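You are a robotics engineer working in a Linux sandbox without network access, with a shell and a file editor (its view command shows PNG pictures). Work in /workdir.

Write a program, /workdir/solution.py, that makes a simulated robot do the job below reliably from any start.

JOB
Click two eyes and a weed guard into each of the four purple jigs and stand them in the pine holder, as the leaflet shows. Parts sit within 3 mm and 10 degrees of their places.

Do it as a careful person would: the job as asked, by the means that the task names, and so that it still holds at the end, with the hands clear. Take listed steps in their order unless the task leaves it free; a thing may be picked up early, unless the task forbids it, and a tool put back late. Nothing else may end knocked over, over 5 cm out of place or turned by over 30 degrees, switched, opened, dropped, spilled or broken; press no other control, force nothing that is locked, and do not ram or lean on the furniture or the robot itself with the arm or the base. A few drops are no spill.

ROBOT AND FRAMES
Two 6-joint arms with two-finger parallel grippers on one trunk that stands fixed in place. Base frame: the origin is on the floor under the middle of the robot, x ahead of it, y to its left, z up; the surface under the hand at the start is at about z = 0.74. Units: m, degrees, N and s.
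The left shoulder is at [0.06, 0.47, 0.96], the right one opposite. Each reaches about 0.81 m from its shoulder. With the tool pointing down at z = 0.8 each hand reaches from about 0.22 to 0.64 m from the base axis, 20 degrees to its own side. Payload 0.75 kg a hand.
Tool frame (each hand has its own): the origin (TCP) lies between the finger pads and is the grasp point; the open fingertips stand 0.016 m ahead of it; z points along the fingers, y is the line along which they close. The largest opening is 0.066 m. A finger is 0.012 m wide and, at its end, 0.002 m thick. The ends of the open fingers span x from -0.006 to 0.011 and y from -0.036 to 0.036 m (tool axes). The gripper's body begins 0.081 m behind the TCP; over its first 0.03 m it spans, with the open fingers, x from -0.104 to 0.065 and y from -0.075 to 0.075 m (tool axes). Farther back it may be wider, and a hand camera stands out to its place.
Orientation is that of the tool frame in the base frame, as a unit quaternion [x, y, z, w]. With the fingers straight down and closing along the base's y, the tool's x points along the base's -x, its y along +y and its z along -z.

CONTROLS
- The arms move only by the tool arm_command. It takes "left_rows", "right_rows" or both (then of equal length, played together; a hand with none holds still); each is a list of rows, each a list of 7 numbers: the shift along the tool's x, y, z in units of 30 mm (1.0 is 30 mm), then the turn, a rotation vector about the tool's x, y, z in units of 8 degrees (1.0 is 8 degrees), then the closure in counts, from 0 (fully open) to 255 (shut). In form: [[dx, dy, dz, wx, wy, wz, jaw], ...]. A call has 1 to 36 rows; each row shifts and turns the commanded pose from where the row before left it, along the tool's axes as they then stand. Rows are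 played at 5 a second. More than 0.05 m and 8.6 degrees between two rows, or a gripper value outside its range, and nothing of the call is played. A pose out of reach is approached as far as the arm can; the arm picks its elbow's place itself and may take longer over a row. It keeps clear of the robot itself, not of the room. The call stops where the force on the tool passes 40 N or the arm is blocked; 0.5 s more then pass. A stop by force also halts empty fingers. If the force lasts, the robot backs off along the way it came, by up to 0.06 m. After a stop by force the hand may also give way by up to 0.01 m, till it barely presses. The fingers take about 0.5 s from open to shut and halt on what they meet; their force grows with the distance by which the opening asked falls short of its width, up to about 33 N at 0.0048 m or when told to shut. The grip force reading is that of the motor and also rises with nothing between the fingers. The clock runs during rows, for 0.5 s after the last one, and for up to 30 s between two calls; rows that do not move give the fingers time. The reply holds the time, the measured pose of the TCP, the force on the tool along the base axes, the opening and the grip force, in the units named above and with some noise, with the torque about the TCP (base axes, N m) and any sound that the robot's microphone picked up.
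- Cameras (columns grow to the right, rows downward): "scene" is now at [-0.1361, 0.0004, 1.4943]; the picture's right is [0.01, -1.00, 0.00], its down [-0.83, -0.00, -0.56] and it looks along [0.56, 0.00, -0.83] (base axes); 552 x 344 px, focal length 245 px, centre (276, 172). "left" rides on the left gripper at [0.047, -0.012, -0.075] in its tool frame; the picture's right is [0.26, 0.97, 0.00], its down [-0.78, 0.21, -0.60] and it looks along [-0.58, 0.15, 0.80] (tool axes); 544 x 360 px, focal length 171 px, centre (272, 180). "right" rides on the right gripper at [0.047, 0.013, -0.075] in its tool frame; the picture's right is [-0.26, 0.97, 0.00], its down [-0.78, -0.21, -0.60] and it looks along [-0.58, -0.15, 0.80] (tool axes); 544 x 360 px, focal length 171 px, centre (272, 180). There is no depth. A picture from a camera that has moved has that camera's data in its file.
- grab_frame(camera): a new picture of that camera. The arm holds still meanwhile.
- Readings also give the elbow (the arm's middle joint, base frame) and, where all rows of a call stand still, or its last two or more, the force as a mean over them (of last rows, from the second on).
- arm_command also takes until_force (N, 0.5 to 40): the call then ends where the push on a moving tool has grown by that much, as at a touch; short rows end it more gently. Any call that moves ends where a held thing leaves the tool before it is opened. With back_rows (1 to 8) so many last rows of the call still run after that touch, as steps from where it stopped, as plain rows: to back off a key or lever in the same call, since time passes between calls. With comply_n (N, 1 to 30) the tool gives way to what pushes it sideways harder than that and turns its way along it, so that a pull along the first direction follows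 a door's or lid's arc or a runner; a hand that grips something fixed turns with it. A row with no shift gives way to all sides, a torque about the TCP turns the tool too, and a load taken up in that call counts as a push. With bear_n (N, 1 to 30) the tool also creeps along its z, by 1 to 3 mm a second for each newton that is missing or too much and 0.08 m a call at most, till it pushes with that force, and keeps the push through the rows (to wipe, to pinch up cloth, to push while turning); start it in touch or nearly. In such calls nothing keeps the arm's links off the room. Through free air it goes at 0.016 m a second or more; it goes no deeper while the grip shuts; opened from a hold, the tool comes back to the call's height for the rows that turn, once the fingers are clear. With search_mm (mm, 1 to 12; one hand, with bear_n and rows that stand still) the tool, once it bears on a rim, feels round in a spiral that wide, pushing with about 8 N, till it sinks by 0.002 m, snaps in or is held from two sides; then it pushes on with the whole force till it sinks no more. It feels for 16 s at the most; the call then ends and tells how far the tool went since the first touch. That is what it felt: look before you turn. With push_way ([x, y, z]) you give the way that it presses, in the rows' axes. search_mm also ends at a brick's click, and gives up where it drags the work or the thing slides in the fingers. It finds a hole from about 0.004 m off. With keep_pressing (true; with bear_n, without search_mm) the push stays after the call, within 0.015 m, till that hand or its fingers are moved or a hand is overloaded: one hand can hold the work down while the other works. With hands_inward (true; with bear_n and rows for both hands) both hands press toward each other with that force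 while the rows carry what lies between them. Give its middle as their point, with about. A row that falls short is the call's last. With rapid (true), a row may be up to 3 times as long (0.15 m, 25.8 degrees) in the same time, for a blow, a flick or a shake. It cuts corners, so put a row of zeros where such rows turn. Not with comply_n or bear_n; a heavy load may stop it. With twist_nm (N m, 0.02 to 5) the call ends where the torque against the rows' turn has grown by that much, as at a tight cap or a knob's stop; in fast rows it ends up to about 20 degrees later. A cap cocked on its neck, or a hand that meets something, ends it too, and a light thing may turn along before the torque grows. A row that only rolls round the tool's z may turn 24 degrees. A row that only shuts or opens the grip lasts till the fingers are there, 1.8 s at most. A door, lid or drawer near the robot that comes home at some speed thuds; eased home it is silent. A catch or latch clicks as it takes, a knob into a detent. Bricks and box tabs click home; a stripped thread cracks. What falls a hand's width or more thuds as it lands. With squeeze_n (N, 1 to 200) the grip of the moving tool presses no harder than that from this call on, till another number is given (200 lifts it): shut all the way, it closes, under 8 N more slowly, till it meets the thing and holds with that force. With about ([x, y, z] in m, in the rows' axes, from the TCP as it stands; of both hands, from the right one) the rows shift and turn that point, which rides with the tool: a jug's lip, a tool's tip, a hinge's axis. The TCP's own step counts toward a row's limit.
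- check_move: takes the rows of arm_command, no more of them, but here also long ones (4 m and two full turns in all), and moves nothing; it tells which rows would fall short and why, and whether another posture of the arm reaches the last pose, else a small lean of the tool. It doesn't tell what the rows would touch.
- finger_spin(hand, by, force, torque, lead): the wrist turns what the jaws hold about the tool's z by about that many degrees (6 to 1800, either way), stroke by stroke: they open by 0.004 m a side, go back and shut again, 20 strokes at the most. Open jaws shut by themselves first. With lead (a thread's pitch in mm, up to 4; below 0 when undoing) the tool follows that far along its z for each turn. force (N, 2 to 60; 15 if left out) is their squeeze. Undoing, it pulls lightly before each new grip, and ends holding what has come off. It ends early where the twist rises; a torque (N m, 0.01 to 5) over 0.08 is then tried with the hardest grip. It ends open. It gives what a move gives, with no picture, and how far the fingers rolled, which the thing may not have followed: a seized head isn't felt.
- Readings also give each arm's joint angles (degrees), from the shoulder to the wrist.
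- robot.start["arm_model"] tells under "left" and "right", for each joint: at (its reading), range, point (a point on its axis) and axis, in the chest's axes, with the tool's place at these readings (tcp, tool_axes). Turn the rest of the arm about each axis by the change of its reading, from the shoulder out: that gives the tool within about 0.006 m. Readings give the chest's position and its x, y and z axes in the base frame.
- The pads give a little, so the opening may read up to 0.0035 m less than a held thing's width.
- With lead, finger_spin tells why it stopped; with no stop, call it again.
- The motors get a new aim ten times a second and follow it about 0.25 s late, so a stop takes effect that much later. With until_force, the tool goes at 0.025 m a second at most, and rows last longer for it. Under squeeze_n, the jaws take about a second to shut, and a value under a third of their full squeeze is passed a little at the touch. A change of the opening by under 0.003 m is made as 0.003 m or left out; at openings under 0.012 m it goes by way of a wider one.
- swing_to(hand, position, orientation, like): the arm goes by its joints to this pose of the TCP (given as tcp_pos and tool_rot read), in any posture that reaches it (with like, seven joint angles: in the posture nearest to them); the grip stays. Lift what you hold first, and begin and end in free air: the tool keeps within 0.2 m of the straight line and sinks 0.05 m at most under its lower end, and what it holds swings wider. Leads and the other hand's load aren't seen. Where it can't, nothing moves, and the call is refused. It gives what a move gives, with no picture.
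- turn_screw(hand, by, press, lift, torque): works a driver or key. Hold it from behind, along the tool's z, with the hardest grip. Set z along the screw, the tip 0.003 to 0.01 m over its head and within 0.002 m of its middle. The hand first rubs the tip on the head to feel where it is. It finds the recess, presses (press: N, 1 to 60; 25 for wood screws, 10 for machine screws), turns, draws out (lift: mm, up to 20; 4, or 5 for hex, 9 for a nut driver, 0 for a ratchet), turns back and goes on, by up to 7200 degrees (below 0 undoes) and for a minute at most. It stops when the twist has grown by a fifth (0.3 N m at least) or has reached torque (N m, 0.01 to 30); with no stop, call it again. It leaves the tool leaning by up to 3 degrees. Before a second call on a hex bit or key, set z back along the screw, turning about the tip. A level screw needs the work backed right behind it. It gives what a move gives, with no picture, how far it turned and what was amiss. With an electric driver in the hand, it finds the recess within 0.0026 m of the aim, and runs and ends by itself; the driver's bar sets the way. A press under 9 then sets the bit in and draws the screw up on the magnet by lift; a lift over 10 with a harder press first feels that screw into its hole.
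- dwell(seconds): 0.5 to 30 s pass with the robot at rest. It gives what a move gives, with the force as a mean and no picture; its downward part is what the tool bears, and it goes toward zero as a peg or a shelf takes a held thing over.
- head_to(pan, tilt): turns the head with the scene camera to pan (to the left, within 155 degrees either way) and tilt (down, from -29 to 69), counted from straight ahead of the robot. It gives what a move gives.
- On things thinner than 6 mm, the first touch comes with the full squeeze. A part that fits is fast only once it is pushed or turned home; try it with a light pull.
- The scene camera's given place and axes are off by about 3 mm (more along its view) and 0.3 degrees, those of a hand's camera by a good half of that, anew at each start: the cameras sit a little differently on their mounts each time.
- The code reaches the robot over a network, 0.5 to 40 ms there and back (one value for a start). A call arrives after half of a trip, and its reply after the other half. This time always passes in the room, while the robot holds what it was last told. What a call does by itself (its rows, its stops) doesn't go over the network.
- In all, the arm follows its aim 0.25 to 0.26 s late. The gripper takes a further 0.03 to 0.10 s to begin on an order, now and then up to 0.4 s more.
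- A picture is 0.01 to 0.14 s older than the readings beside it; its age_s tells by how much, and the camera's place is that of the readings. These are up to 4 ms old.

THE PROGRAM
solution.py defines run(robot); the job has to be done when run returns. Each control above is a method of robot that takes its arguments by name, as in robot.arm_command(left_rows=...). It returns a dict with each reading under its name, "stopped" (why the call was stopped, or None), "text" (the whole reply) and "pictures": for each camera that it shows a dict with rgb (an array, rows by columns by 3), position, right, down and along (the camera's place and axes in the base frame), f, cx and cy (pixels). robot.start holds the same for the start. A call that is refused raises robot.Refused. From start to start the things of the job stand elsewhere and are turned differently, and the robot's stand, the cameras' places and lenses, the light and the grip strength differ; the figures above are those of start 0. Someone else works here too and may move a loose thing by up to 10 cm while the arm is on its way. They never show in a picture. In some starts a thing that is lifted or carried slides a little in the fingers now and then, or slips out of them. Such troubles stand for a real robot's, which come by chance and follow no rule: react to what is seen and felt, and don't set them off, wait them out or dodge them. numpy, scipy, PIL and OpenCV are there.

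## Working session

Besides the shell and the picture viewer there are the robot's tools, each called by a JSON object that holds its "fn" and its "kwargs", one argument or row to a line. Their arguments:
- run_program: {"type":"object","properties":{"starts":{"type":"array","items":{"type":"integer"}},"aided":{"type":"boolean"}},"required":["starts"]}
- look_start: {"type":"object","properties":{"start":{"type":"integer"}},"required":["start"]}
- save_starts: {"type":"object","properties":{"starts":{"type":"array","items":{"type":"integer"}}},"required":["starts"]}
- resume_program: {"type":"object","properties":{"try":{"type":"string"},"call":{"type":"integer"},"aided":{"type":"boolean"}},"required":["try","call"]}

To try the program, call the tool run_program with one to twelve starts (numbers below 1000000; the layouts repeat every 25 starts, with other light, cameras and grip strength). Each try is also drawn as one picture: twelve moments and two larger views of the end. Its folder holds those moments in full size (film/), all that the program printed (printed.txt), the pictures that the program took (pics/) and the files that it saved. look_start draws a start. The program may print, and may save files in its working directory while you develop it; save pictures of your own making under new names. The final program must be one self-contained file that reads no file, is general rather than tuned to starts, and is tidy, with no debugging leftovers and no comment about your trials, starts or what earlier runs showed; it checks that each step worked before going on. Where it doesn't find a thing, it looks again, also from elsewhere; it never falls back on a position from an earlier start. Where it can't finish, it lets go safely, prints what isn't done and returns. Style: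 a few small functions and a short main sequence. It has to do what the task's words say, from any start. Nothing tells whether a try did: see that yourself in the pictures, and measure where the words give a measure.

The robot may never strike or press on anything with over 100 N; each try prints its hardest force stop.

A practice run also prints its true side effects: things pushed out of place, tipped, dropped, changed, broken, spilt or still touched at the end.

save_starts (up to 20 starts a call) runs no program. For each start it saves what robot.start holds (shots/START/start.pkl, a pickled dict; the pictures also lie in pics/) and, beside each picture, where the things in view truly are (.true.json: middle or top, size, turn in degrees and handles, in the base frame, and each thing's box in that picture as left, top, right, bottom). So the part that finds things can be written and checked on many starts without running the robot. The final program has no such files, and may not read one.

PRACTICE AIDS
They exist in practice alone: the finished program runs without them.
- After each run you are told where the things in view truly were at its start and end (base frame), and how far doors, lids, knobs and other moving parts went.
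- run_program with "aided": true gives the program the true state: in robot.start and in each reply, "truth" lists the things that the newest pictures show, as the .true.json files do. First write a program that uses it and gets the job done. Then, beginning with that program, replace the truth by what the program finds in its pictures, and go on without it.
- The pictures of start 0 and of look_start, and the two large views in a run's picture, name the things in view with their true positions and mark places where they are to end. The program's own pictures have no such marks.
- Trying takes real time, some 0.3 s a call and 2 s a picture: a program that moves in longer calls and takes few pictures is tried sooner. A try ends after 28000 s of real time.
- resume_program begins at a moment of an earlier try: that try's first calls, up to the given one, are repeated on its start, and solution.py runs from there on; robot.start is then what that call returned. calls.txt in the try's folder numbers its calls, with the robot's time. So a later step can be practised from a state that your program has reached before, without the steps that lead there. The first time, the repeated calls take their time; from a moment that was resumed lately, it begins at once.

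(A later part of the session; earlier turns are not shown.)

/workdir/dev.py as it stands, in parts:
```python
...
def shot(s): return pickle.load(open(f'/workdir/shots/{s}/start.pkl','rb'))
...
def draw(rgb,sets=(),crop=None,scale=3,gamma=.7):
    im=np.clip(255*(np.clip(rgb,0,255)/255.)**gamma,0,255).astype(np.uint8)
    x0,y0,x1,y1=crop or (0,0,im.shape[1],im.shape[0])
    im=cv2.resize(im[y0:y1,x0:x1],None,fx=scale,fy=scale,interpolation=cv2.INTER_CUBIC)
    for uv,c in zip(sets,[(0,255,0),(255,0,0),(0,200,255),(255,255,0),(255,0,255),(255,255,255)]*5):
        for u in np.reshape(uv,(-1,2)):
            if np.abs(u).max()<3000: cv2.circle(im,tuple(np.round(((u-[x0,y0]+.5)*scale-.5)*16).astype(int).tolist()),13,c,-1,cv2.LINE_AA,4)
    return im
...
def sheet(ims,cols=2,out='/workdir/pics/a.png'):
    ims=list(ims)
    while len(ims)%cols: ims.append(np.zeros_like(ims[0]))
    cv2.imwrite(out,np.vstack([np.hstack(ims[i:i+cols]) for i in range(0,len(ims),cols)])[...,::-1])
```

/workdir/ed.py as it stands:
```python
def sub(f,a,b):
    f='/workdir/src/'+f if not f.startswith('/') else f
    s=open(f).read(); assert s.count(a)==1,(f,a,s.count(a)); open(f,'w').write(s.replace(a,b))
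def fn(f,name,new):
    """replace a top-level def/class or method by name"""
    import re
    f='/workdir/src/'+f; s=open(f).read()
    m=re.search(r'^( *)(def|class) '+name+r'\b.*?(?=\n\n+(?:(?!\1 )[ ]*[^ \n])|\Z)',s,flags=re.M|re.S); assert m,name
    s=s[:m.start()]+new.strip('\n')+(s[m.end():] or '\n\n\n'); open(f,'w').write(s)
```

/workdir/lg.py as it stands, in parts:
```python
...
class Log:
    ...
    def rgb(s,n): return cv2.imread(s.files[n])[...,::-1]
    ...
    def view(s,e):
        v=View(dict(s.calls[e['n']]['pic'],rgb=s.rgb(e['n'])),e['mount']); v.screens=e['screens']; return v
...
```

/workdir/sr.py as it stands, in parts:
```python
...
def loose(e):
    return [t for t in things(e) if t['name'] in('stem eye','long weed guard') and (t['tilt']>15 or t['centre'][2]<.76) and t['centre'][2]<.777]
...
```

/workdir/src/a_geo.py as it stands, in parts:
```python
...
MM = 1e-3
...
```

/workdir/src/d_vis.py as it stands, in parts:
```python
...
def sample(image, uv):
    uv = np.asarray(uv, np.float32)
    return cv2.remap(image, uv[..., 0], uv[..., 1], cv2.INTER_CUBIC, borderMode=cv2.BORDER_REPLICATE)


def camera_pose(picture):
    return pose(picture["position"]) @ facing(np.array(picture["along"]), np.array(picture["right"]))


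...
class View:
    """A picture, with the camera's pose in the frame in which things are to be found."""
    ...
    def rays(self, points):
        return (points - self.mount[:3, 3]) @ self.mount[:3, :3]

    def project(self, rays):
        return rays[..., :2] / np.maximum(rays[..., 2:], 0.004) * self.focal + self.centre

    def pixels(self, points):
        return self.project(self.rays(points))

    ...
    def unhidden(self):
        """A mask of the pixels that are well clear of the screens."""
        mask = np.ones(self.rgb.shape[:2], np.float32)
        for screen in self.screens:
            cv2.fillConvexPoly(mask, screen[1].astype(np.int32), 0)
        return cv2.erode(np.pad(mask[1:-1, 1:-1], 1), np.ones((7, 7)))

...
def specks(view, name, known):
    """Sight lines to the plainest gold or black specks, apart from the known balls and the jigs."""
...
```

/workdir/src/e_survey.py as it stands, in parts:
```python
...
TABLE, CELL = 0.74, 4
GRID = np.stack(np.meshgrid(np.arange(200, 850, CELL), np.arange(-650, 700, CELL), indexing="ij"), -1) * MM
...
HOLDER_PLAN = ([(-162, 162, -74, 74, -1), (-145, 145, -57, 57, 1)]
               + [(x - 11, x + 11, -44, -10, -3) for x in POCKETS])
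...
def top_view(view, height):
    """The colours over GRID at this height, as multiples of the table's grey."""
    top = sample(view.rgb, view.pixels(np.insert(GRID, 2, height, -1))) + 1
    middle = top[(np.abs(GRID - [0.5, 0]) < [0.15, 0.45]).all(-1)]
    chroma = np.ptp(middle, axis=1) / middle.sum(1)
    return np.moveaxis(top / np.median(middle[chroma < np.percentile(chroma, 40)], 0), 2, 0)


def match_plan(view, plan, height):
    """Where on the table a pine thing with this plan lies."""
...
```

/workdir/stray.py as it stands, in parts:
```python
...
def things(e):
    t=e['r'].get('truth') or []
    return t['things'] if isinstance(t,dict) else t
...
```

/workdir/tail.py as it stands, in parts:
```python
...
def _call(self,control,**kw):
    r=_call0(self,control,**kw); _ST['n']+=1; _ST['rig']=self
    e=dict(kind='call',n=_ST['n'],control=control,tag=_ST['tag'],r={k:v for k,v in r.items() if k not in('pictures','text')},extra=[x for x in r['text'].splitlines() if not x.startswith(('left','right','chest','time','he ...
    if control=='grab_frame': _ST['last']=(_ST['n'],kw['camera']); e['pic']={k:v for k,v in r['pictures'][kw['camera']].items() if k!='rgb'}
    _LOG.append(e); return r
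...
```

```bash
cd /workdir && cat lg.py sr.py stray.py /tmp/drop2.py /tmp/drop.py /tmp/t6.py; ls runs | tail -20
```

```text
from dev import *
import os
class Log:
    def __init__(s,run=''):
        if run and os.path.isdir('/workdir/runs/'+run): run='/workdir/runs/'+run
        s.dir=sorted(glob.glob('/workdir/runs/*%s*'%run if 'start' in run else '/workdir/runs/%s*'%run))[-1] if not os.path.isdir(run) else run
        s.log,s.cl=pickle.load(open(s.dir+'/log.pkl','rb'))
        s.calls={e['n']:e for e in s.log if e['kind']=='call'}
        s.looks=[e for e in s.log if e['kind'] in('track','search')]
        fs=[f for f in sorted(glob.glob(s.dir+'/pics/*.png'),key=lambda f:int(os.path.basename(f).split('_')[0]))]
        g=[e for e in s.calls.values() if e['control']=='grab_frame']
        s.files=dict(zip([e['n'] for e in g],fs[-len(g):])) if g else {}
    def rgb(s,n): return cv2.imread(s.files[n])[...,::-1]
    def parts(s,e): return [Part(s.cl[k].astype(float),t,r) for k,t,r in e['parts']]
    def view(s,e):
        v=View(dict(s.calls[e['n']]['pic'],rgb=s.rgb(e['n'])),e['mount']); v.screens=e['screens']; return v
    def ov(s,e,w=140,h=140,scale=2.5,full=False):
        v=s.view(e); return overlay(v,[(s.parts(e),e['T'])],None if full else around(v,e['T'],w,h),scale,'%d %s %.2f'%(e['n'],e['tag'][:16],e['score']),s.rgb(e['n']))
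    def show(s,a=0,b=1e9,only=None):
        for e in s.log:
            if not a<=e['n']<=b: continue
            if e['kind']=='note': print(e['n'],e['tag'],e['text'])
            elif e['kind']=='call':
                if e['extra'] not in ([],['taken']): print(e['n'],e['extra'])
            elif only is None or e['fn'] in only:
                d=gap(e['T0'] if e['kind']=='track' else e['T0'][0],e['T']); print(e['n'],' ',e['hand'][0],e['fn'][:4],'%.2f'%e['score'],(d[:3]*1e3).round(1),np.degrees(d[3:]).round().astype(int),(e['T'][:3,3]*1e3).round(1))
np.set_printoptions(linewidth=220,suppress=True,precision=1)
# compact summary of retrieval steps
from lg import *
from stray import things
def loose(e):
    return [t for t in things(e) if t['name'] in('stem eye','long weed guard') and (t['tilt']>15 or t['centre'][2]<.76) and t['centre'][2]<.777]
def sr(run,a=0,b=1e9):
    l=Log(run); out=[]; last=''
    for e in l.log:
        if not a<=e['n']<=b: continue
        if e['kind']=='call':
            for t in loose(e)[:1]:
                s='{%s %d %d %d t%d}'%(t['name'][-1],*np.round(np.array(t['centre'])*1e3),t['tilt'])
                if s!=last and out and e['control']=='grab_frame' and 'scene' in l.files[e['n']]: out[-1].append(s); last=s
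            x=' '.join(e['extra'])
            if out and ('stopped' in x or 'thud' in x): out[-1].append('!'+('F' if 'force' in x else 'thud' if 'thud' in x else 'stop')+str(e['n']))
        elif e['kind']=='note':
            t=e['text']
            if t=='begin': out.append([str(e['n']),e['tag'].replace('fetch_stray:','').replace('right','R').replace('left','L')])
            elif not out or t.startswith(('align','way')): pass
            elif t.startswith('speck'):
                if float(t.split()[1])>.55: out[-1].append(t[8:].replace('. ',' ').replace('.]',']').replace('  ',' ').replace('[ ','['))
            elif t.startswith('push'): out[-1].append('p'+t.split()[2])
            else: out[-1].append(t.replace('EXC Trouble','').replace('EXC ','').replace('. ',' ').replace('  ',' ')[:42])
    for o in out: print(' '.join(o))
    return l
if __name__=='__main__':
    for r in sys.argv[1:]:
        r=r.split(':'); print('==',r[0]); sr(r[0],*map(int,r[1:]))
from lg import *
def things(e):
    t=e['r'].get('truth') or []
    return t['things'] if isinstance(t,dict) else t
if __name__=='__main__':
  for r in sys.argv[1:]:
    l=Log(r); first=None; seen=[]; board=None; out=[]
    for n,e in l.calls.items():
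        if n>2200: break
        T=things(e)
        for t in T:
            if 'guard board' in t['name'] and board is None: board=pose(t['centre'])@spin(Z,t['yaw'])
        for t in T:
            c=np.array(t['centre'])
            if t['name'] in('stem eye','long weed guard') and (c[2]<.7615 or (t['name']=='stem eye' and .7655<c[2]<.7702)) and not any(norm(c-s)<.01 for s in seen):
                seen.append(c); out.append('%d %s %s %s tilt%s'%(n,e['tag'],t['name'][-5:],c*1e3,t.get('tilt')))
    print(r,'|'.join(out[:6]))
# fast fault injection: carry a part to the middle, drop it, retrieve it; several times
import sys
m=open('/workdir/src/z_main.py').read()
m+='''

KINDS=%r
def _drop(rig,name):
    arm=rig.right; fetch_part(rig,arm,name)
    d=np.random.default_rng(int(abs(rig.robot.start['left_tcp_pos'][0])*1e4)+_ST['n'])
    place=np.array([rig.holder[0,3]+d.uniform(-.05,.04),d.uniform(-.08,.05),d.uniform(.93,1.0)])
    tools=pose(place,any_turns(rig,20000)); go_over(rig,arm,tools@shift(z=70),3*np.abs(tools[:,2,2]+.3))
    load=arm.load; arm.load=None; arm.grip(35); arm.grip(0); arm.load=load
    print('DROP',name,_ST['n']); raise Trouble('injected drop')
_todo=list(KINDS)
def advance(rig):
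    if rig.holder is None: rig.survey()
    if rig.strays: retrieve(rig)
    elif rig.right.load or rig.left.load: put_away(rig,rig.right); put_away(rig,rig.left)
    elif _todo and _ST['n']<450: print('stock',{k:len(v) for k,v in rig.stock.items()},_ST['n']); _drop(rig,_todo.pop(0))
    else: print('stock',{k:len(v) for k,v in rig.stock.items()},_ST['n']); return True
    return _ST['n']>700
'''%(sys.argv[1:],)
m=m.replace('print("A step failed:", trouble)','pass')
open('/tmp/main_drop.py','w').write(m)
# fault injection for testing the recovery
import re
m=open('/workdir/src/z_main.py').read()
import sys
KIND=sys.argv[1]
m+='''

KIND=%r
_meet=meet
_DROP=dict(done=False)
def meet(rig, worker, goal):
    target=_meet(rig, worker, goal)
    holder=rig.other(worker)
    if not _DROP['done']:
        kind=KIND
        if kind=='mixed': kind=('eye','guard','jig')[int(abs(rig.robot.start['left_tcp_pos'][0])*1e4)%%3]
        if kind=='jig':
            k=int(abs(rig.robot.start['left_tcp_pos'][1])*1e4)%%4
            _DROP['n']=_DROP.get('n',0)+1
            victim=holder if _DROP['n']>(0,1,3,5)[k] else None
        else: victim=worker if worker.load and worker.load.name==kind else None
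        if victim:
            _DROP['done']=True; _DROP['fitted']=len(holder.load.fitted); print('DROP',kind,_ST['n'],sorted(holder.load.fitted))
            if victim is worker: target.align(goal@worker.load.pose@shift(z=30),5)
            load=victim.load; victim.load=None; victim.grip(35); victim.grip(0); victim.load=load
            raise Trouble('injected drop')
    return target
_advance=advance
def advance(rig):
    r=_advance(rig)
    h=rig.jig_hand
    if _DROP['done'] and not rig.strays and not rig.dropped and (len(rig.standing) and not rig.unchecked or h and len(h.load.fitted)>_DROP['fitted']):
        print('RECOVERED',{k:len(v) for k,v in rig.stock.items()},h and sorted(h.load.fitted)); raise SystemExit
    return r
_run1=run
def run(robot):
    try: _run1(robot)
    except SystemExit: pass
'''%KIND
m=m.replace('print("A step failed:", trouble)','pass')
open('/tmp/main_drop.py','w').write(m)
# offline test of the stray finder on logged first looks
import sys; sys.path.insert(0,'/workdir')
from lg import *
from stray import things
from types import SimpleNamespace as NS
def note(*a): globals().__setitem__('NOTE',a)
import dev; dev.note=note
ims=[]
for r in ['105','106','107','108','109','112','113','115','117','118']:
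    l=Log('031_start'+r)
    ss=[]; new=False
    for e in l.log:
        if e['kind']=='note' and e['text']=='begin': new='stray' in e['tag']
        if e['kind']=='search' and new: ss.append(e); new=False
    for e in ss[:3]:
        n=max(k for k,c in l.calls.items() if k<e['n'] and c['control']=='grab_frame' and 'scene' in l.files[k])
        p=dict(l.calls[n]['pic'],rgb=l.rgb(n)); v=View(p,camera_pose(p))
        H,B=match_plan(v,HOLDER_PLAN,.758).pose,match_plan(v,BOARD_PLAN,.75).pose; H[2,3]=B[2,3]=.764
        rig=NS(holder=H,board=B,standing={},back=max(apply(H,HOLDER[0].cloud)[:,0].max(),B[0,3]+.13),stock=dict(eye=set(range(1,8)),guard=set(range(4))))
        view=l.view(e); arm=NS(rig=rig,tool=e['tool'],mount=e['mount'],load=None,look=lambda:view)
        t0=time.time()
        try:
            t=Stray(arm,'eye',e['tool']@e['T0'])
            eyes=[x for x in things(l.calls[e['n']]) if x['name']=='stem eye']; x=min(eyes,key=lambda x:norm(x['centre']-t.pose[:3,3])) if eyes else {}
            print(r,e['n'],'',(t.pose[:3,3]*1e3).round(),'tilt %.0f'%np.degrees(np.arccos(t.pose[2,2])),x.get('centre'),x.get('tilt'),'%.1fs'%(time.time()-t0))
            T=inv(e['tool'])@t.pose
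            ims.append(overlay(view,[(t.shape,T)],around(view,T,60,45),4,'%s %d %.2f'%(r,e['n'],t.best_score),l.rgb(e['n'])))
        except Trouble as x: print(r,e['n'],'',x,[(x['centre'],x['tilt']) for x in things(l.calls[e['n']]) if x['name']=='stem eye' and x['tilt']>20])
sheet(ims,6)
ims=[]
for r,n in (('105',166),('109',128),('112',120),('112',182)):
    l=Log('031_start'+r); ims.append(draw(l.rgb(n),scale=1))
sheet(ims,2)
030_start71
030_start72
031_start105
031_start106
031_start107
031_start108
031_start109
031_start112
031_start113
031_start115
031_start117
031_start118
032_start105
032_start106
032_start107
032_start108
032_start109
032_start112
032_start113
032_start115
```

```bash
cd /workdir && python sr.py 032_start109 | cut -c1-220 | head -90
```

```text
== 032_start109
5 fetch_part:R,eye width 11.40 !thud23 LOST right eye {e 571 -51 744 t49}
27 L,eye ('the loose eye is not in sight')
34 R,eye 65 [577 -50 744] 84 [572 -51 744] OutOfReach('no posture reaches there')
43 L,eye 72 [572 -50 744] OutOfReach('no posture reaches there')
50 R,eye 84 [570 -48 744] 81 [575 -51 744] OutOfReach('no posture reaches there')
59 R,eye 72 [574 -48 744] 81 [573 -52 744] OutOfReach('no posture reaches there')
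68 R,eye 83 [574 -53 744] 81 [575 -51 744] OutOfReach('no posture reaches there')
77 R,eye 81 [574 -49 744] 71 [574 -51 744] OutOfReach('no posture reaches there')
86 L,eye ('the loose eye is not in sight')
93 R,eye 86 [570 -52 744] 84 [573 -50 744] OutOfReach('no posture reaches there')
103 R,eye 77 [575 -45 744] 81 [572 -51 744] OutOfReach('no posture reaches there')
112 L,eye ('the loose eye is not in sight')
119 R,eye ('the loose eye is not in sight')
126 R,eye ('the loose eye is not in sight')
133 R,eye 81 [573 -50 744] 84 [573 -51 744] OutOfReach('no posture reaches there')
142 fetch_part:R,guard width 4.40
160 put_away:R p0.11 p-0.01
184 fetch_part:R,eye width 11.40 !thud199 LOST right eye
203 R,eye 65 [575 -49 744] 81 [573 -51 744] OutOfReach('no posture reaches there')
212 R,eye 82 [573 -48 744] 81 [573 -51 744] OutOfReach('no posture reaches there')
222 L,eye 76 [571 -49 744] OutOfReach('no posture reaches there')
229 R,eye 81 [570 -52 744] 81 [572 -51 744] OutOfReach('no posture reaches there')
239 R,eye 65 [576 -48 744] ('the loose eye is not in sight')
249 R,eye 83 [573 -53 744] 62 [468 -4 744] 73 [574 -52 744] OutOfReach('no posture reaches there')
258 R,eye 81 [574 -49 744] 81 [574 -51 744] OutOfReach('no posture reaches there')
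267 L,eye 73 [350 183 744] 69 [363 193 744] grip [93 64 29.] 44.96 71 [372 193 744] ground 2.73 there [-0.5 2.2 -0.3] ground 0.65 there [-0.2 1 -0.1] width 11.40
299 put_away:L
299 lay_down:L lay [460 -34 747.] [ 27 -51 82.] 0.00
307 R,eye 81 [463 -36 744] 81 [463 -36 744] 64 [578 -46 744] grip [53 56 5.] 6.71 83 [461 -36 744] ground 1.05 there [-1.2 -1.4 -0.1] width 11.20
332 put_away:R
332 lay_down:R lay [ 440 -394 747.] [-71 -5 71.] 0.00
340 R,eye 81 [449 -394 744] 84 [450 -395 744] grip [51 36 15.] 82.49 84 [451 -397 744] ground 0.17 there [-1.7 -0.2 0.4] width 11.40
362 put_away:R
362 lay_down:R lay [ 540 -386 747.] [-70 -6 71.] 0.00
370 R,eye 82 [539 -382 744] ('the loose eye is not in sight')
379 R,eye 83 [541 -382 744] 84 [540 -383 744] grip [52 32 20.] 63.95 84 [541 -384 744] ground 1.46 there [-2.9 0.1 1 ] ground 0.01 there [-2.4 -0.1 0.9] width 11.20
406 put_away:R p1.18 p1.03
```

```bash
cd /workdir && python sr.py 032_start112 032_start115 | cut -c1-200 | head -90; sed -n 1,60p dev.py
```

```text
== 032_start112
5 fetch_part:R,eye width 11.50 !thud26 LOST right eye {e 471 72 769 t180}
30 R,eye 85 [480 78 768] 82 [479 70 768] grip [174 144 40.] 2.99 81 [468 68 768] ground 4.01 there [ 4.1 -2.4 3.8] ground 0.48 there [ 1.2 -1.6 1.3] width 11.80
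68 put_away:R
68 lay_down:R lay [ 416 -482 747.] [-55 -83 -8.] 0.00 {e 423 -484 746 t90}
77 R,eye 68 [426 -476 744] 70 [425 -480 744] grip [91 60 31.] 81.42 61 [428 -497 744] !F92 ('the right arm was stopped: stopped in ro {e 427 -486 746 t90}
97 R,eye 68 [428 -478 744] 68 [427 -481 744] grip [90 60 30.] 1000.00 62 [432 -498 744] ground 2.33 there [-0.1 -0.8 -0.3] width 11.60
121 put_away:R
121 lay_down:R lay [ 504 -442 747.] [-28 -65 71.] 0.00 {e 506 -444 744 t49}
129 R,eye ('the loose eye is not in sight')
136 R,eye 82 [516 -440 744] ('the loose eye is not in sight')
145 R,eye 79 [509 -438 744] 83 [511 -441 744] grip [54 24 30.] 90.12 84 [516 -450 744] ground 4.69 there [ 0.7 -0.8 0.4] width 11.50
171 put_away:R p1.36 p-0.35
197 fetch_part:R,guard width 4.60 !thud221 LOST right guard {d 523 -63 743 t90}
225 R,guard 89 [523 -61 744] 65 [269 -200 744] 84 [323 -163 744] 81 [381 -149 744] 77 [497 -122 744] 65 [521 14 744] 83 [523 -66 744] 72 [496 -193 756] grip [89 76 13.] 26.47 57 [514 -66 744] 73 [639 
236 R,guard 78 [524 -61 744] 76 [366 -210 756] 56 [270 -297 744] 79 [472 -128 744] 79 [425 -137 744] 67 [375 -148 744] 76 [322 -162 744] 74 [523 -66 744] 75 [342 -160 744] 74 [506 -124 744] 71 [450 -1
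265 L,guard 91 [541 -80 744] 71 [533 282 744] OutOfReach('no posture reaches there')
272 R,guard 77 [547 -80 744] 63 [425 -195 756] 56 [435 -234 756] 67 [381 -248 756] 93 [548 -77 744] 75 [506 -122 744] 67 [469 -130 744] 79 [510 -244 756] 72 [541 -189 744] grip [80 52 29.] 30.31 65 [5
302 put_away:R
302 lay_down:R lay [ 560 -474 745.] [-63 78  1.] 0.00 {d 555 -454 743 t90}
311 R,guard 85 [556 -439 744] 89 [341 -533 744] 88 [365 -536 744] 86 [393 -538 744] 82 [553 -555 744] 93 [565 -457 744] 86 [535 -556 744] grip [102 72 30.] 1000.00 59 [400 -535 744] 58 [423 -537 744] 
344 put_away:R
344 lay_down:R lay [ 460 -446 746.] [-55 -84 -2.] 0.00 {d 450 -456 743 t90}
353 R,guard 89 [349 -536 744] 90 [460 -435 744] 80 [451 -452 744] 69 [563 -317 744] 84 [581 -558 744] 71 [457 -342 744] 64 [546 -303 756] 71 [525 -224 756] 62 [532 -257 756] 86 [320 -532 744] 89 [356 
382 R,guard 86 [353 -538 744] 89 [456 -442 744] 76 [529 -189 768] 80 [605 -562 744] 84 [416 -359 756] 78 [448 -346 744] 63 [454 -226 756] 57 [464 -272 756] 58 [474 -310 756] 88 [366 -536 744] 74 [461 
408 put_away:R ('the hand does not get to its mark')
424 put_away:R ('a thing is not where it was expected')
433 put_away:R ('the hand does not get to its mark')
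459 put_away:R ('a thing is not where it was expected')
467 put_away:R ('a thing is not where it was expected')
475 put_away:R ('a thing is not where it was expected')
485 put_away:R regain 0.50 0.88 [3.8 3.2] ('a thing is not where it was expected')
493 put_away:R p5.17 p5.13 p5.41 p5.53 p4.51 p-0.34
== 032_start115
5 fetch_part:R,eye width 11.30 !thud21 LOST right eye {e 676 63 745 t180}
25 R,eye ('the loose eye is not in sight')
32 R,eye ('the loose eye is not in sight')
39 R,eye 79 [669 55 744] OutOfReach('no posture reaches there')
46 R,eye ('the loose eye is not in sight')
53 R,eye ('the loose eye is not in sight')
60 R,eye 77 [668 49 744] OutOfReach('no posture reaches there')
67 R,eye ('the loose eye is not in sight')
74 L,eye 62 [664 69 744] OutOfReach('no posture reaches there')
81 R,eye ('the loose eye is not in sight')
88 R,eye ('the loose eye is not in sight')
95 L,eye ('the loose eye is not in sight')
102 R,eye ('the loose eye is not in sight')
109 R,eye ('the loose eye is not in sight')
116 R,eye ('the loose eye is not in sight')
123 fetch_part:R,guard width 4.70 !thud148 LOST right guard
152 L,guard 89 [463 11 744] 70 [575 298 744] 67 [676 39 744] 82 [455  6 744] 69 [520 236 744] 58 [504 -7 744] 67 [450 252 744] grip [ 89 108 19.] 53.16 56 [474  6 744] 76 [501 -152 744] OutOfReach('th
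163 R,guard 76 [515 64 744] 76 [513 36 744] 81 [457 -156 744] 81 [531 -157 744] 87 [437 -7 744] 83 [587 -197 756] 79 [494 -157 744] 66 [551 63 768] 75 [445 -6 744] 74 [514 23 744] grip [ 89 108 19.] 4
192 put_away:R
192 lay_down:R lay [ 476 -486 746.] [-55 83 -3.] 0.00 {d 464 -468 743 t90}
201 R,guard 82 [453 -454 744] 85 [374 -563 744] 69 [525 -593 744] 68 [454 -455 744] 87 [383 -563 744] 82 [554 -350 744] 77 [565 -331 756] 83 [569 -554 744] 67 [566 -291 756] grip [96 68 28.] 1000.00 8
229 R,guard 56 [323 -452 744] 81 [401 -555 744] 86 [464 -552 744] 70 [411 -328 744] 65 [398 -283 744] 74 [326 -464 744] 82 [430 -557 744] 62 [408 -333 744] 86 [371 -560 744] 57 [325 -500 744] grip [93
259 R,guard 85 [361 -560 744] 88 [458 -457 744] 81 [573 -339 744] 75 [334 -585 744] 71 [422 -727 744] 79 [451 -441 744] 86 [427 -557 744] 81 [476 -555 744] 70 [417 -335 744] grip [91 60 31.] 1000.00 6
288 R,guard 88 [358 -563 744] 80 [569 -334 744] 62 [469 -595 744] 79 [420 -621 744] 78 [415 -677 744] 61 [649 -788 744] 83 [409 -557 744] 82 [471 -554 744] grip [95 84 11.] 1000.00 64 [429 -345 744] 8
317 R,guard 88 [457 -454 744] 85 [365 -558 744] 80 [556 -339 744] 81 [383 -559 744] 83 [424 -558 744] 83 [461 -556 744] 74 [473 -478 744] grip [95 68 27.] 1000.00 84 [399 -560 744] 84 [472 -556 744] 8
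358 R,guard 91 [454 -455 744] 88 [367 -562 744] 75 [555 -353 756] 68 [565 -273 756] 67 [499 -318 756] 60 [439 -800 744] 57 [496 -278 756] 88 [337 -590 744] 68 [421 -707 744] 86 [400 -561 744] 86 [496 
391 R,guard 69 [463 -465 744] 80 [625 -551 744] 84 [544 -555 744] 58 [524 -596 744] 58 [482 -598 744] 82 [406 -563 744] 81 [505 -560 744] 80 [469 -561 744] 82 [427 -564 744] 81 [369 -566 744] 80 [332 
420 R,guard 84 [369 -560 744] 77 [456 -454 744] 77 [568 -327 756] 73 [567 -272 756] 70 [567 -286 756] 79 [535 -349 744] 72 [453 -454 744] 88 [358 -564 744] 89 [379 -563 744] 78 [579 -351 744] 68 [570 
461 R,guard 81 [609 -546 744] 81 [492 -558 744] 80 [429 -560 744] 56 [432 -808 744] 83 [487 -561 744] 85 [526 -559 744] 84 [432 -564 744] grip [95 64 31.] 1000.00 82 [531 -556 744] 78 [443 -560 744] g
490 R,guard 91 [453 -445 744] 83 [361 -557 744] 84 [411 -557 744] 81 [573 -551 744] 84 [356 -560 744] grip [92 92 0.] 1000.00 84 [353 -560 744] 66 [271 -573 744] 58 [221 -555 744] OutOfReach('the righ
532 R,guard 79 [630 -631 744] 82 [411 -564 744] 75 [591 -254 756] 62 [477 -307 768] 72 [486 -473 744] 61 [533 -301 756] 80 [472 -470 744] 75 [542 -566 744] 80 [570 -366 756] grip [95 64 31.] 1000.00 5
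568 R,guard ('the loose guard is not in sight')
575 R,guard 85 [473 -454 744] 78 [379 -554 744] 82 [591 -286 756] 81 [462 -342 756] 79 [518 -291 756] 82 [465 -462 744] 81 [498 -559 744] 83 [583 -356 756] 80 [545 -353 744] 58 [417 -358 744] grip [88
import glob,pickle,sys,json,time
for _f in sorted(glob.glob('/workdir/src/[a-y]_*.py')): exec(compile(open(_f).read(),_f,'exec'))
np.set_printoptions(linewidth=220,suppress=True,precision=2)
def fmt(T): return '%s %s'%((T[:3,3]*1e3).round(1),np.degrees(Rotation.from_matrix(T[:3,:3]).as_rotvec()).round(1))
def shot(s): return pickle.load(open(f'/workdir/shots/{s}/start.pkl','rb'))
def rpose(r,h): return pose(r[h+'_tcp_pos'],Rotation.from_quat(r[h+'_tool_rot']).as_matrix())
def draw(rgb,sets=(),crop=None,scale=3,gamma=.7):
    im=np.clip(255*(np.clip(rgb,0,255)/255.)**gamma,0,255).astype(np.uint8)
    x0,y0,x1,y1=crop or (0,0,im.shape[1],im.shape[0])
    im=cv2.resize(im[y0:y1,x0:x1],None,fx=scale,fy=scale,interpolation=cv2.INTER_CUBIC)
    for uv,c in zip(sets,[(0,255,0),(255,0,0),(0,200,255),(255,255,0),(255,0,255),(255,255,255)]*5):
        for u in np.reshape(uv,(-1,2)):
            if np.abs(u).max()<3000: cv2.circle(im,tuple(np.round(((u-[x0,y0]+.5)*scale-.5)*16).astype(int).tolist()),13,c,-1,cv2.LINE_AA,4)
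    return im
def overlay(v,items,crop=None,scale=3,text='',rgb=None):
    g=[];b=[]
    for parts,T in items:
        e=v.edges(parts,T); o,s=v.measure(e,2); ok=(np.abs(o)<.9)&(s>8); g.append(e.pixels[ok]); b.append(e.pixels[~ok])
    im=draw(v.rgb if rgb is None else rgb,[np.vstack(g),np.vstack(b)] if g else [],crop,scale)
    cv2.putText(im,text,(3,14),0,.45,(255,255,0),1); return im
def around(v,T,w=140,h=140):
    c=v.pixels(T[:3,3]); x0=int(np.clip(c[0]-w/2,0,544-w)); y0=int(np.clip(c[1]-h/2,0,360-h)); return x0,y0,x0+w,y0+h
def sheet(ims,cols=2,out='/workdir/pics/a.png'):
    ims=list(ims)
    while len(ims)%cols: ims.append(np.zeros_like(ims[0]))
    cv2.imwrite(out,np.vstack([np.hstack(ims[i:i+cols]) for i in range(0,len(ims),cols)])[...,::-1])
```

```bash
cd /workdir && cat > /tmp/g1.py <<'E'
import sys; sys.path.insert(0,'/workdir')
from lg import *
from stray import things
ims=[]
for r,ns in (('112',(225,302+9)),('115',(152,201)),('105',None),('108',None)):
    l=Log('032_start'+r)
    gs=[n for n,c in l.calls.items() if c['control']=='grab_frame' and c['tag'].startswith('fetch_stray') and 'guard' in c['tag'] and 'scene' not in l.files[n]]
    print(r,gs[:12])
    for n in ([min(g for g in gs if g>k) for k in ns] if ns else gs[:1]):
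        im=draw(l.rgb(n),scale=1); cv2.putText(im,'%s %d'%(r,n),(3,14),0,.45,(255,255,0),1); ims.append(im)
sheet(ims,3)
E
python /tmp/g1.py
```

```text
112 [228, 230, 233, 239, 241, 244, 246, 248, 250, 253, 256, 259]
115 [155, 157, 160, 166, 168, 171, 173, 176, 179, 182, 185, 188]
105 [178, 180, 187, 189, 196, 198, 205, 207, 214, 216, 223, 225]
108 []
```

View /workdir/pics/a.png

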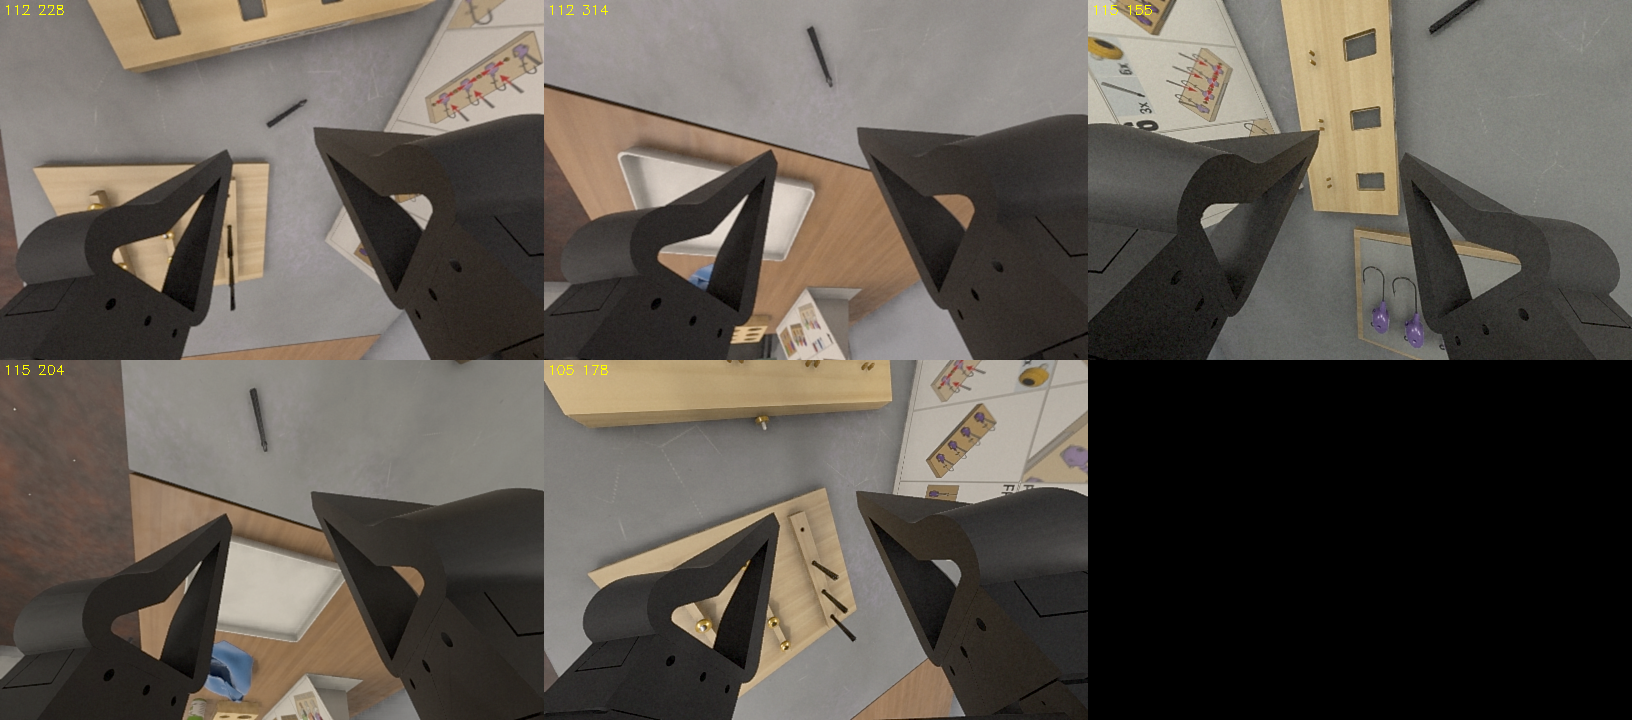

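```bash
cd /workdir && ls shots | tr '\n' ' '; cat > /tmp/g2.py <<'E'
import sys; sys.path.insert(0,'/workdir')
from lg import *
ims=[]
G=np.stack(np.meshgrid(np.arange(850,100,-5),np.arange(650,-700,-5),indexing='ij'),-1)*MM
for s in range(25):
    try: p=shot(s)['pictures']['scene']
    except Exception: continue
    v=View(p,camera_pose(p)); top=sample(v.rgb,v.pixels(np.insert(G,2,TABLE,-1)))
    im=draw(top,scale=1)
    for y in (.47,-.47): cv2.circle(im,(int((.65-y)/.005),int((.85-.06)/.005)),int(.70/.005),(0,255,0),1)
    H=match_plan(v,HOLDER_PLAN,.758).pose
    cv2.putText(im,'%d x%.2f'%(s,H[0,3]),(3,14),0,.45,(255,255,0),1); ims.append(im)
sheet(ims,5)
E
python /tmp/g2.py
```

```text
0 1 10 11 12 13 14 15 16 17 18 19 2 20 21 22 23 24 3 4 5 6 7 8 9 
```

View /workdir/pics/a.png

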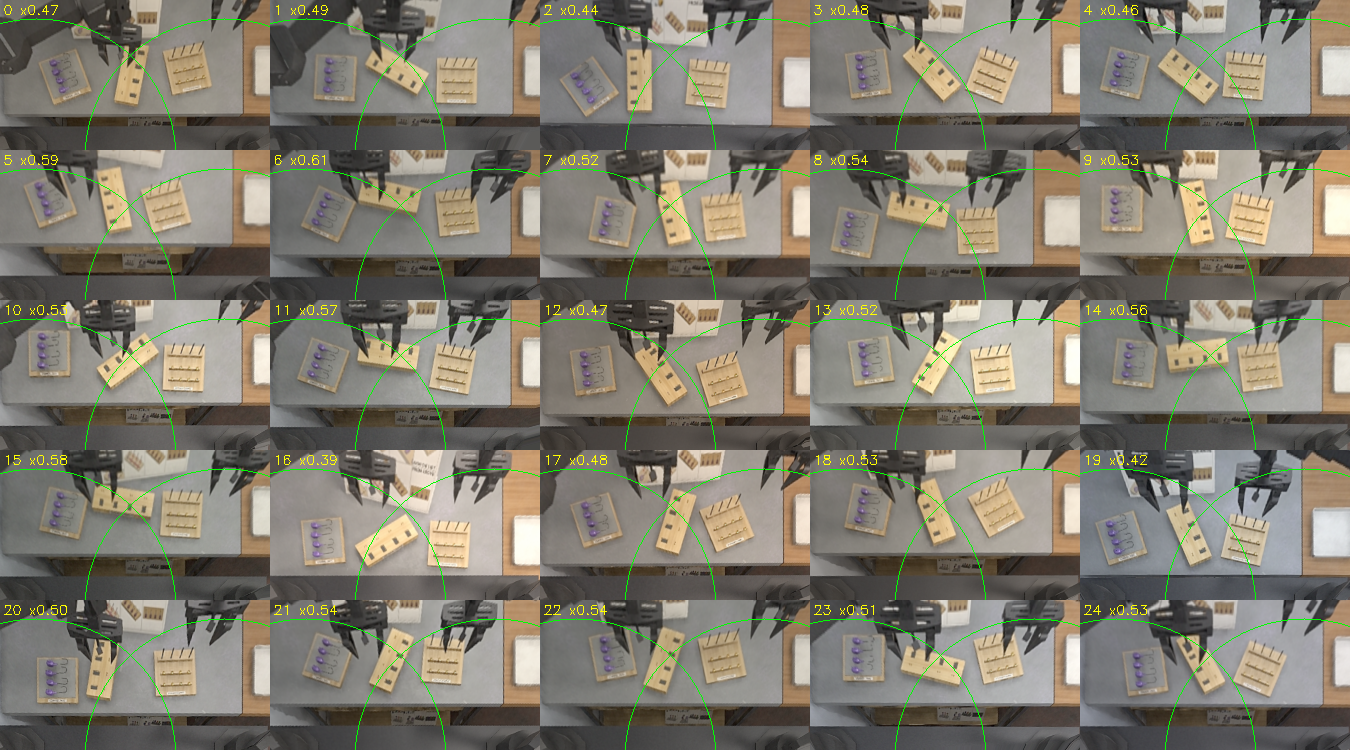

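```bash
cd /workdir && cat > /tmp/g3.py <<'E'
import sys; sys.path.insert(0,'/workdir')
from lg import *
from stray import things
from sr import loose
ims=[]
for r in sorted(glob.glob('runs/03[12]_start*')):
    l=Log(os.path.basename(r))
    sc=[n for n,c in l.calls.items() if c['control']=='grab_frame' and 'scene' in l.files[n]]
    for e in l.log:
        if e['kind']=='note' and e['text'].startswith('LOST'):
            a=max(n for n in sc if n<e['n']); b=min([n for n in sc if n>e['n']] or [0])
            if not b: continue
            name=e['text'].split()[-1]
            va,vb=(View(p,camera_pose(p)) for p in (dict(l.calls[n]['pic'],rgb=l.rgb(n)) for n in (a,b)))
            old=loose(l.calls[a]); new=[t for t in loose(l.calls[b]) if all(norm(np.subtract(t['centre'],o['centre']))>.004 for o in old)]
            ta,tb=(top_view(v,.75) for v in (va,vb))
            d=np.log(tb/ta)
            ch=cv2.GaussianBlur(d[1]-d[2] if name=='eye' else -d[1],(0,0),1 if name=='eye' else 2)
            pk=(ch==cv2.dilate(ch,np.ones((9,9))))&(np.abs(GRID-[.5,0])<[.28,.5]).all(-1)
            P=GRID[pk]; val=ch[pk]; o=np.argsort(-val)[:40]
            if new:
                c=np.array(new[0]['centre'][:2]); dd=norm(P[o]-c,axis=1); k=np.flatnonzero(dd<.025)
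                print(r[5:],b,name,(c*1e3).round(),'rank',k[:1],(val[o][k[:1]]*100).round(),'top',(val[o][:6]*100).round())
            else: print(r[5:],b,name,'no truth','top',(val[o][:4]*100).round(),(P[o][:2]*1e3).round().ravel())
            if len(ims)<12 and '032' in r: ims.append(np.repeat(np.clip(128+ch*600,0,255).astype(np.uint8)[::-1,::-1,None],3,2))
sheet(ims,4)
E
python /tmp/g3.py
```

```text
031_start105 62 eye [533. -23.] rank [2] [21.] top [57. 39. 21. 17. 14. 14.]
031_start106 47 eye [477.  13.] rank [4] [11.] top [53. 19. 15. 12. 11. 10.]
031_start106 87 eye [ 577. -314.] rank [3] [9.] top [18. 11. 11.  9.  8.  8.]
031_start107 68 eye no truth top [61. 25.  9.  8.] [440. 334. 412.  26.]
031_start108 54 eye [435.  27.] rank [1] [18.] top [58. 18. 13. 10.  9.  8.]
031_start108 163 eye [ 428. -289.] rank [0] [9.] top [9. 7. 6. 6. 5. 5.]
031_start109 48 eye [414.  29.] rank [] [] top [56.  8.  7.  7.  6.  6.]
031_start112 58 eye [430. -91.] rank [2] [11.] top [61. 13. 11. 10.  8.  8.]
031_start113 54 eye [375.  -2.] rank [1] [26.] top [64. 26.  7.  7.  7.  7.]
031_start115 49 eye [514.  20.] rank [2] [6.] top [62.  6.  6.  6.  5.  5.]
031_start117 52 eye [ 459. -108.] rank [1] [21.] top [58. 21.  9.  8.  7.  6.]
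031_start118 47 eye [414.  25.] rank [21] [16.] top [63. 50. 36. 30. 28. 28.]
031_start118 808 eye [ 436. -252.] rank [7] [24.] top [42. 40. 38. 34. 34. 30.]
032_start105 31 eye [574.  12.] rank [37] [6.] top [18. 16. 13. 13. 13. 12.]
032_start105 174 guard [458.  42.] rank [0] [38.] top [38. 11.  9.  8.  7.  7.]
032_start106 27 eye [424. -65.] rank [0] [22.] top [22. 12. 12. 10. 10. 10.]
032_start106 143 guard [712. -67.] rank [0] [29.] top [29.  9.  8.  8.  8.  6.]
032_start107 24 eye [539. 158.] rank [0] [25.] top [25. 11.  8.  7.  7.  7.]
032_start107 155 guard [606. -36.] rank [0] [33.] top [33.  7.  4.  4.  4.  3.]
032_start108 28 eye [510. -64.] rank [0] [26.] top [26. 12.  7.  7.  6.  6.]
032_start108 232 eye [ 576. -133.] rank [0] [10.] top [10.  9.  8.  7.  7.  7.]
032_start109 26 eye [571. -51.] rank [0] [7.] top [7. 6. 6. 5. 5. 5.]
032_start109 202 eye [366. 189.] rank [0] [11.] top [11.  6.  6.  5.  5.  5.]
032_start112 29 eye [471.  72.] rank [0] [17.] top [17. 14.  9.  8.  8.  8.]
032_start112 224 guard [523. -63.] rank [0] [39.] top [39.  8.  5.  5.  5.  5.]
032_start113 26 eye [363. 353.] rank [0] [14.] top [14.  9.  8.  6.  6.  5.]
032_start115 24 eye [676.  63.] rank [0] [18.] top [18. 10.  6.  6.  6.  5.]
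032_start115 151 guard [456.   0.] rank [0] [28.] top [28.  4.  3.  2.  2.  2.]
```

View /workdir/pics/a.png

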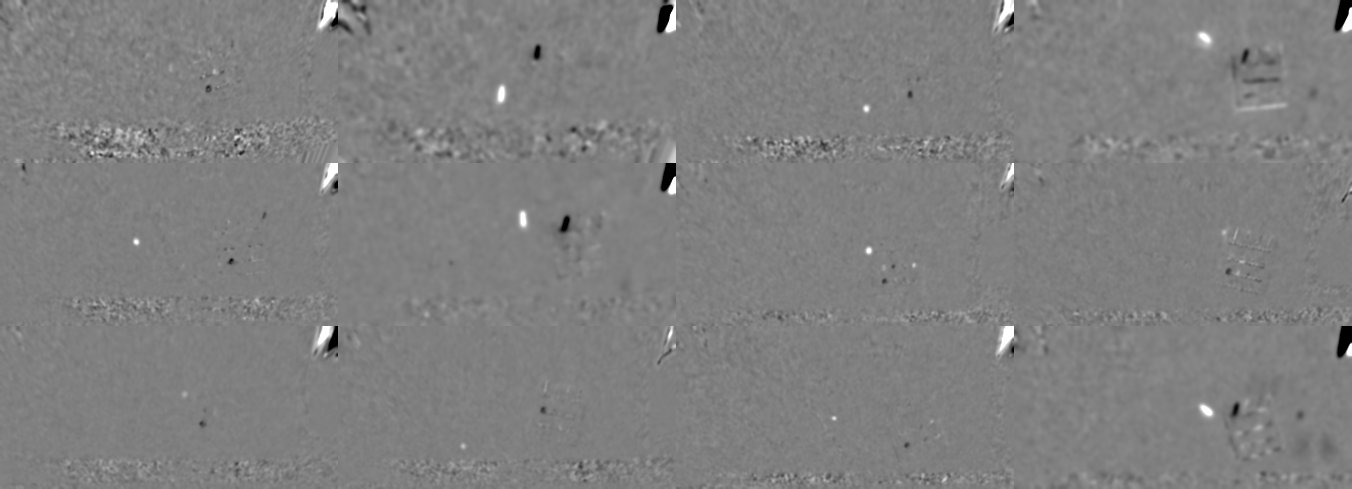

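```bash
cd /workdir && cp -r src old/src7 && python - <<'E'
from ed import *
fn('d_vis.py','specks','''def specks(view, name, known):
    """Masks of the plainest gold or black specks, apart from the known balls and the jigs."""
    r, g, b = np.moveaxis(view.rgb + 15, 2, 0)
    free = view.unhidden() * (cv2.dilate((b + 0.3 * r) / g, np.ones((15, 15))) < 1.75)
    for ray, radius in zip(view.rays(known[:, :3]), known[:, 3]):
        if ray[2] > 0.02:
            size = int(view.focal * radius * norm(ray) / ray[2] ** 2 + 4)
            cv2.circle(free, view.project(ray).astype(int).tolist(), size, 0, -1)
    shade = np.log(g / b if name == "eye" else 1 / g)
    contrast = cv2.morphologyEx(shade, cv2.MORPH_TOPHAT, np.ones((29, 29)))
    count, patch = cv2.connectedComponents((contrast > (0.2 if name == "eye" else 0.35)).astype(np.uint8))
    mass, area, seen = (np.bincount(patch.ravel(), weights.ravel(), count) for weights in (contrast, 1 + 0 * free, free))
    mass *= (seen > 0.6 * area) & (area > 12) & (area < 2500)
    return [patch == k for k in np.argsort(-mass)[:12] if mass[k] > 0]
''')
E
cat > /tmp/g4.py <<'E'
import sys; sys.path.insert(0,'/workdir')
from lg import *
from stray import things
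from sr import loose
from types import SimpleNamespace as NS
cases=[]
for r in sorted(glob.glob('runs/032_start*')):
    l=Log(os.path.basename(r)); seen=set()
    for e in l.looks:
        if e['tag'].startswith('fetch_stray') and e['n'] not in seen and e['fn'] not in('update','inspect'):
            seen.add(e['n']); name=e['tag'].split(',')[-1]
            n=max(k for k,c in l.calls.items() if k<e['n'] and c['control']=='grab_frame' and 'scene' in l.files[k])
            tr=[t for t in loose(l.calls[e['n']]) if t['name'].endswith(name)]
            cases.append((os.path.basename(r),e['n'],name,e['tool'],e['mount'],e['screens'],l.calls[e['n']]['pic'],l.files[e['n']],l.calls[n]['pic'],l.files[n],tr,
              [t for t in things(l.calls[n]) if t['name'] in('stem eye','long weed guard')]))
pickle.dump(cases,open('/tmp/cases.pkl','wb')); print(len(cases),sum(c[2]=='eye' for c in cases),sum(bool(c[10]) for c in cases))
print(cases[0][10])
E
python /tmp/g4.py; nproc
```

```text
344 159 260
[{'name': 'stem eye', 'centre': [0.574, 0.012, 0.746], 'size': [0.013, 0.013, 0.011], 'yaw': -164.0, 'tilt': 90, 'foot_top_z': [0.738, 0.754]}]
2
```

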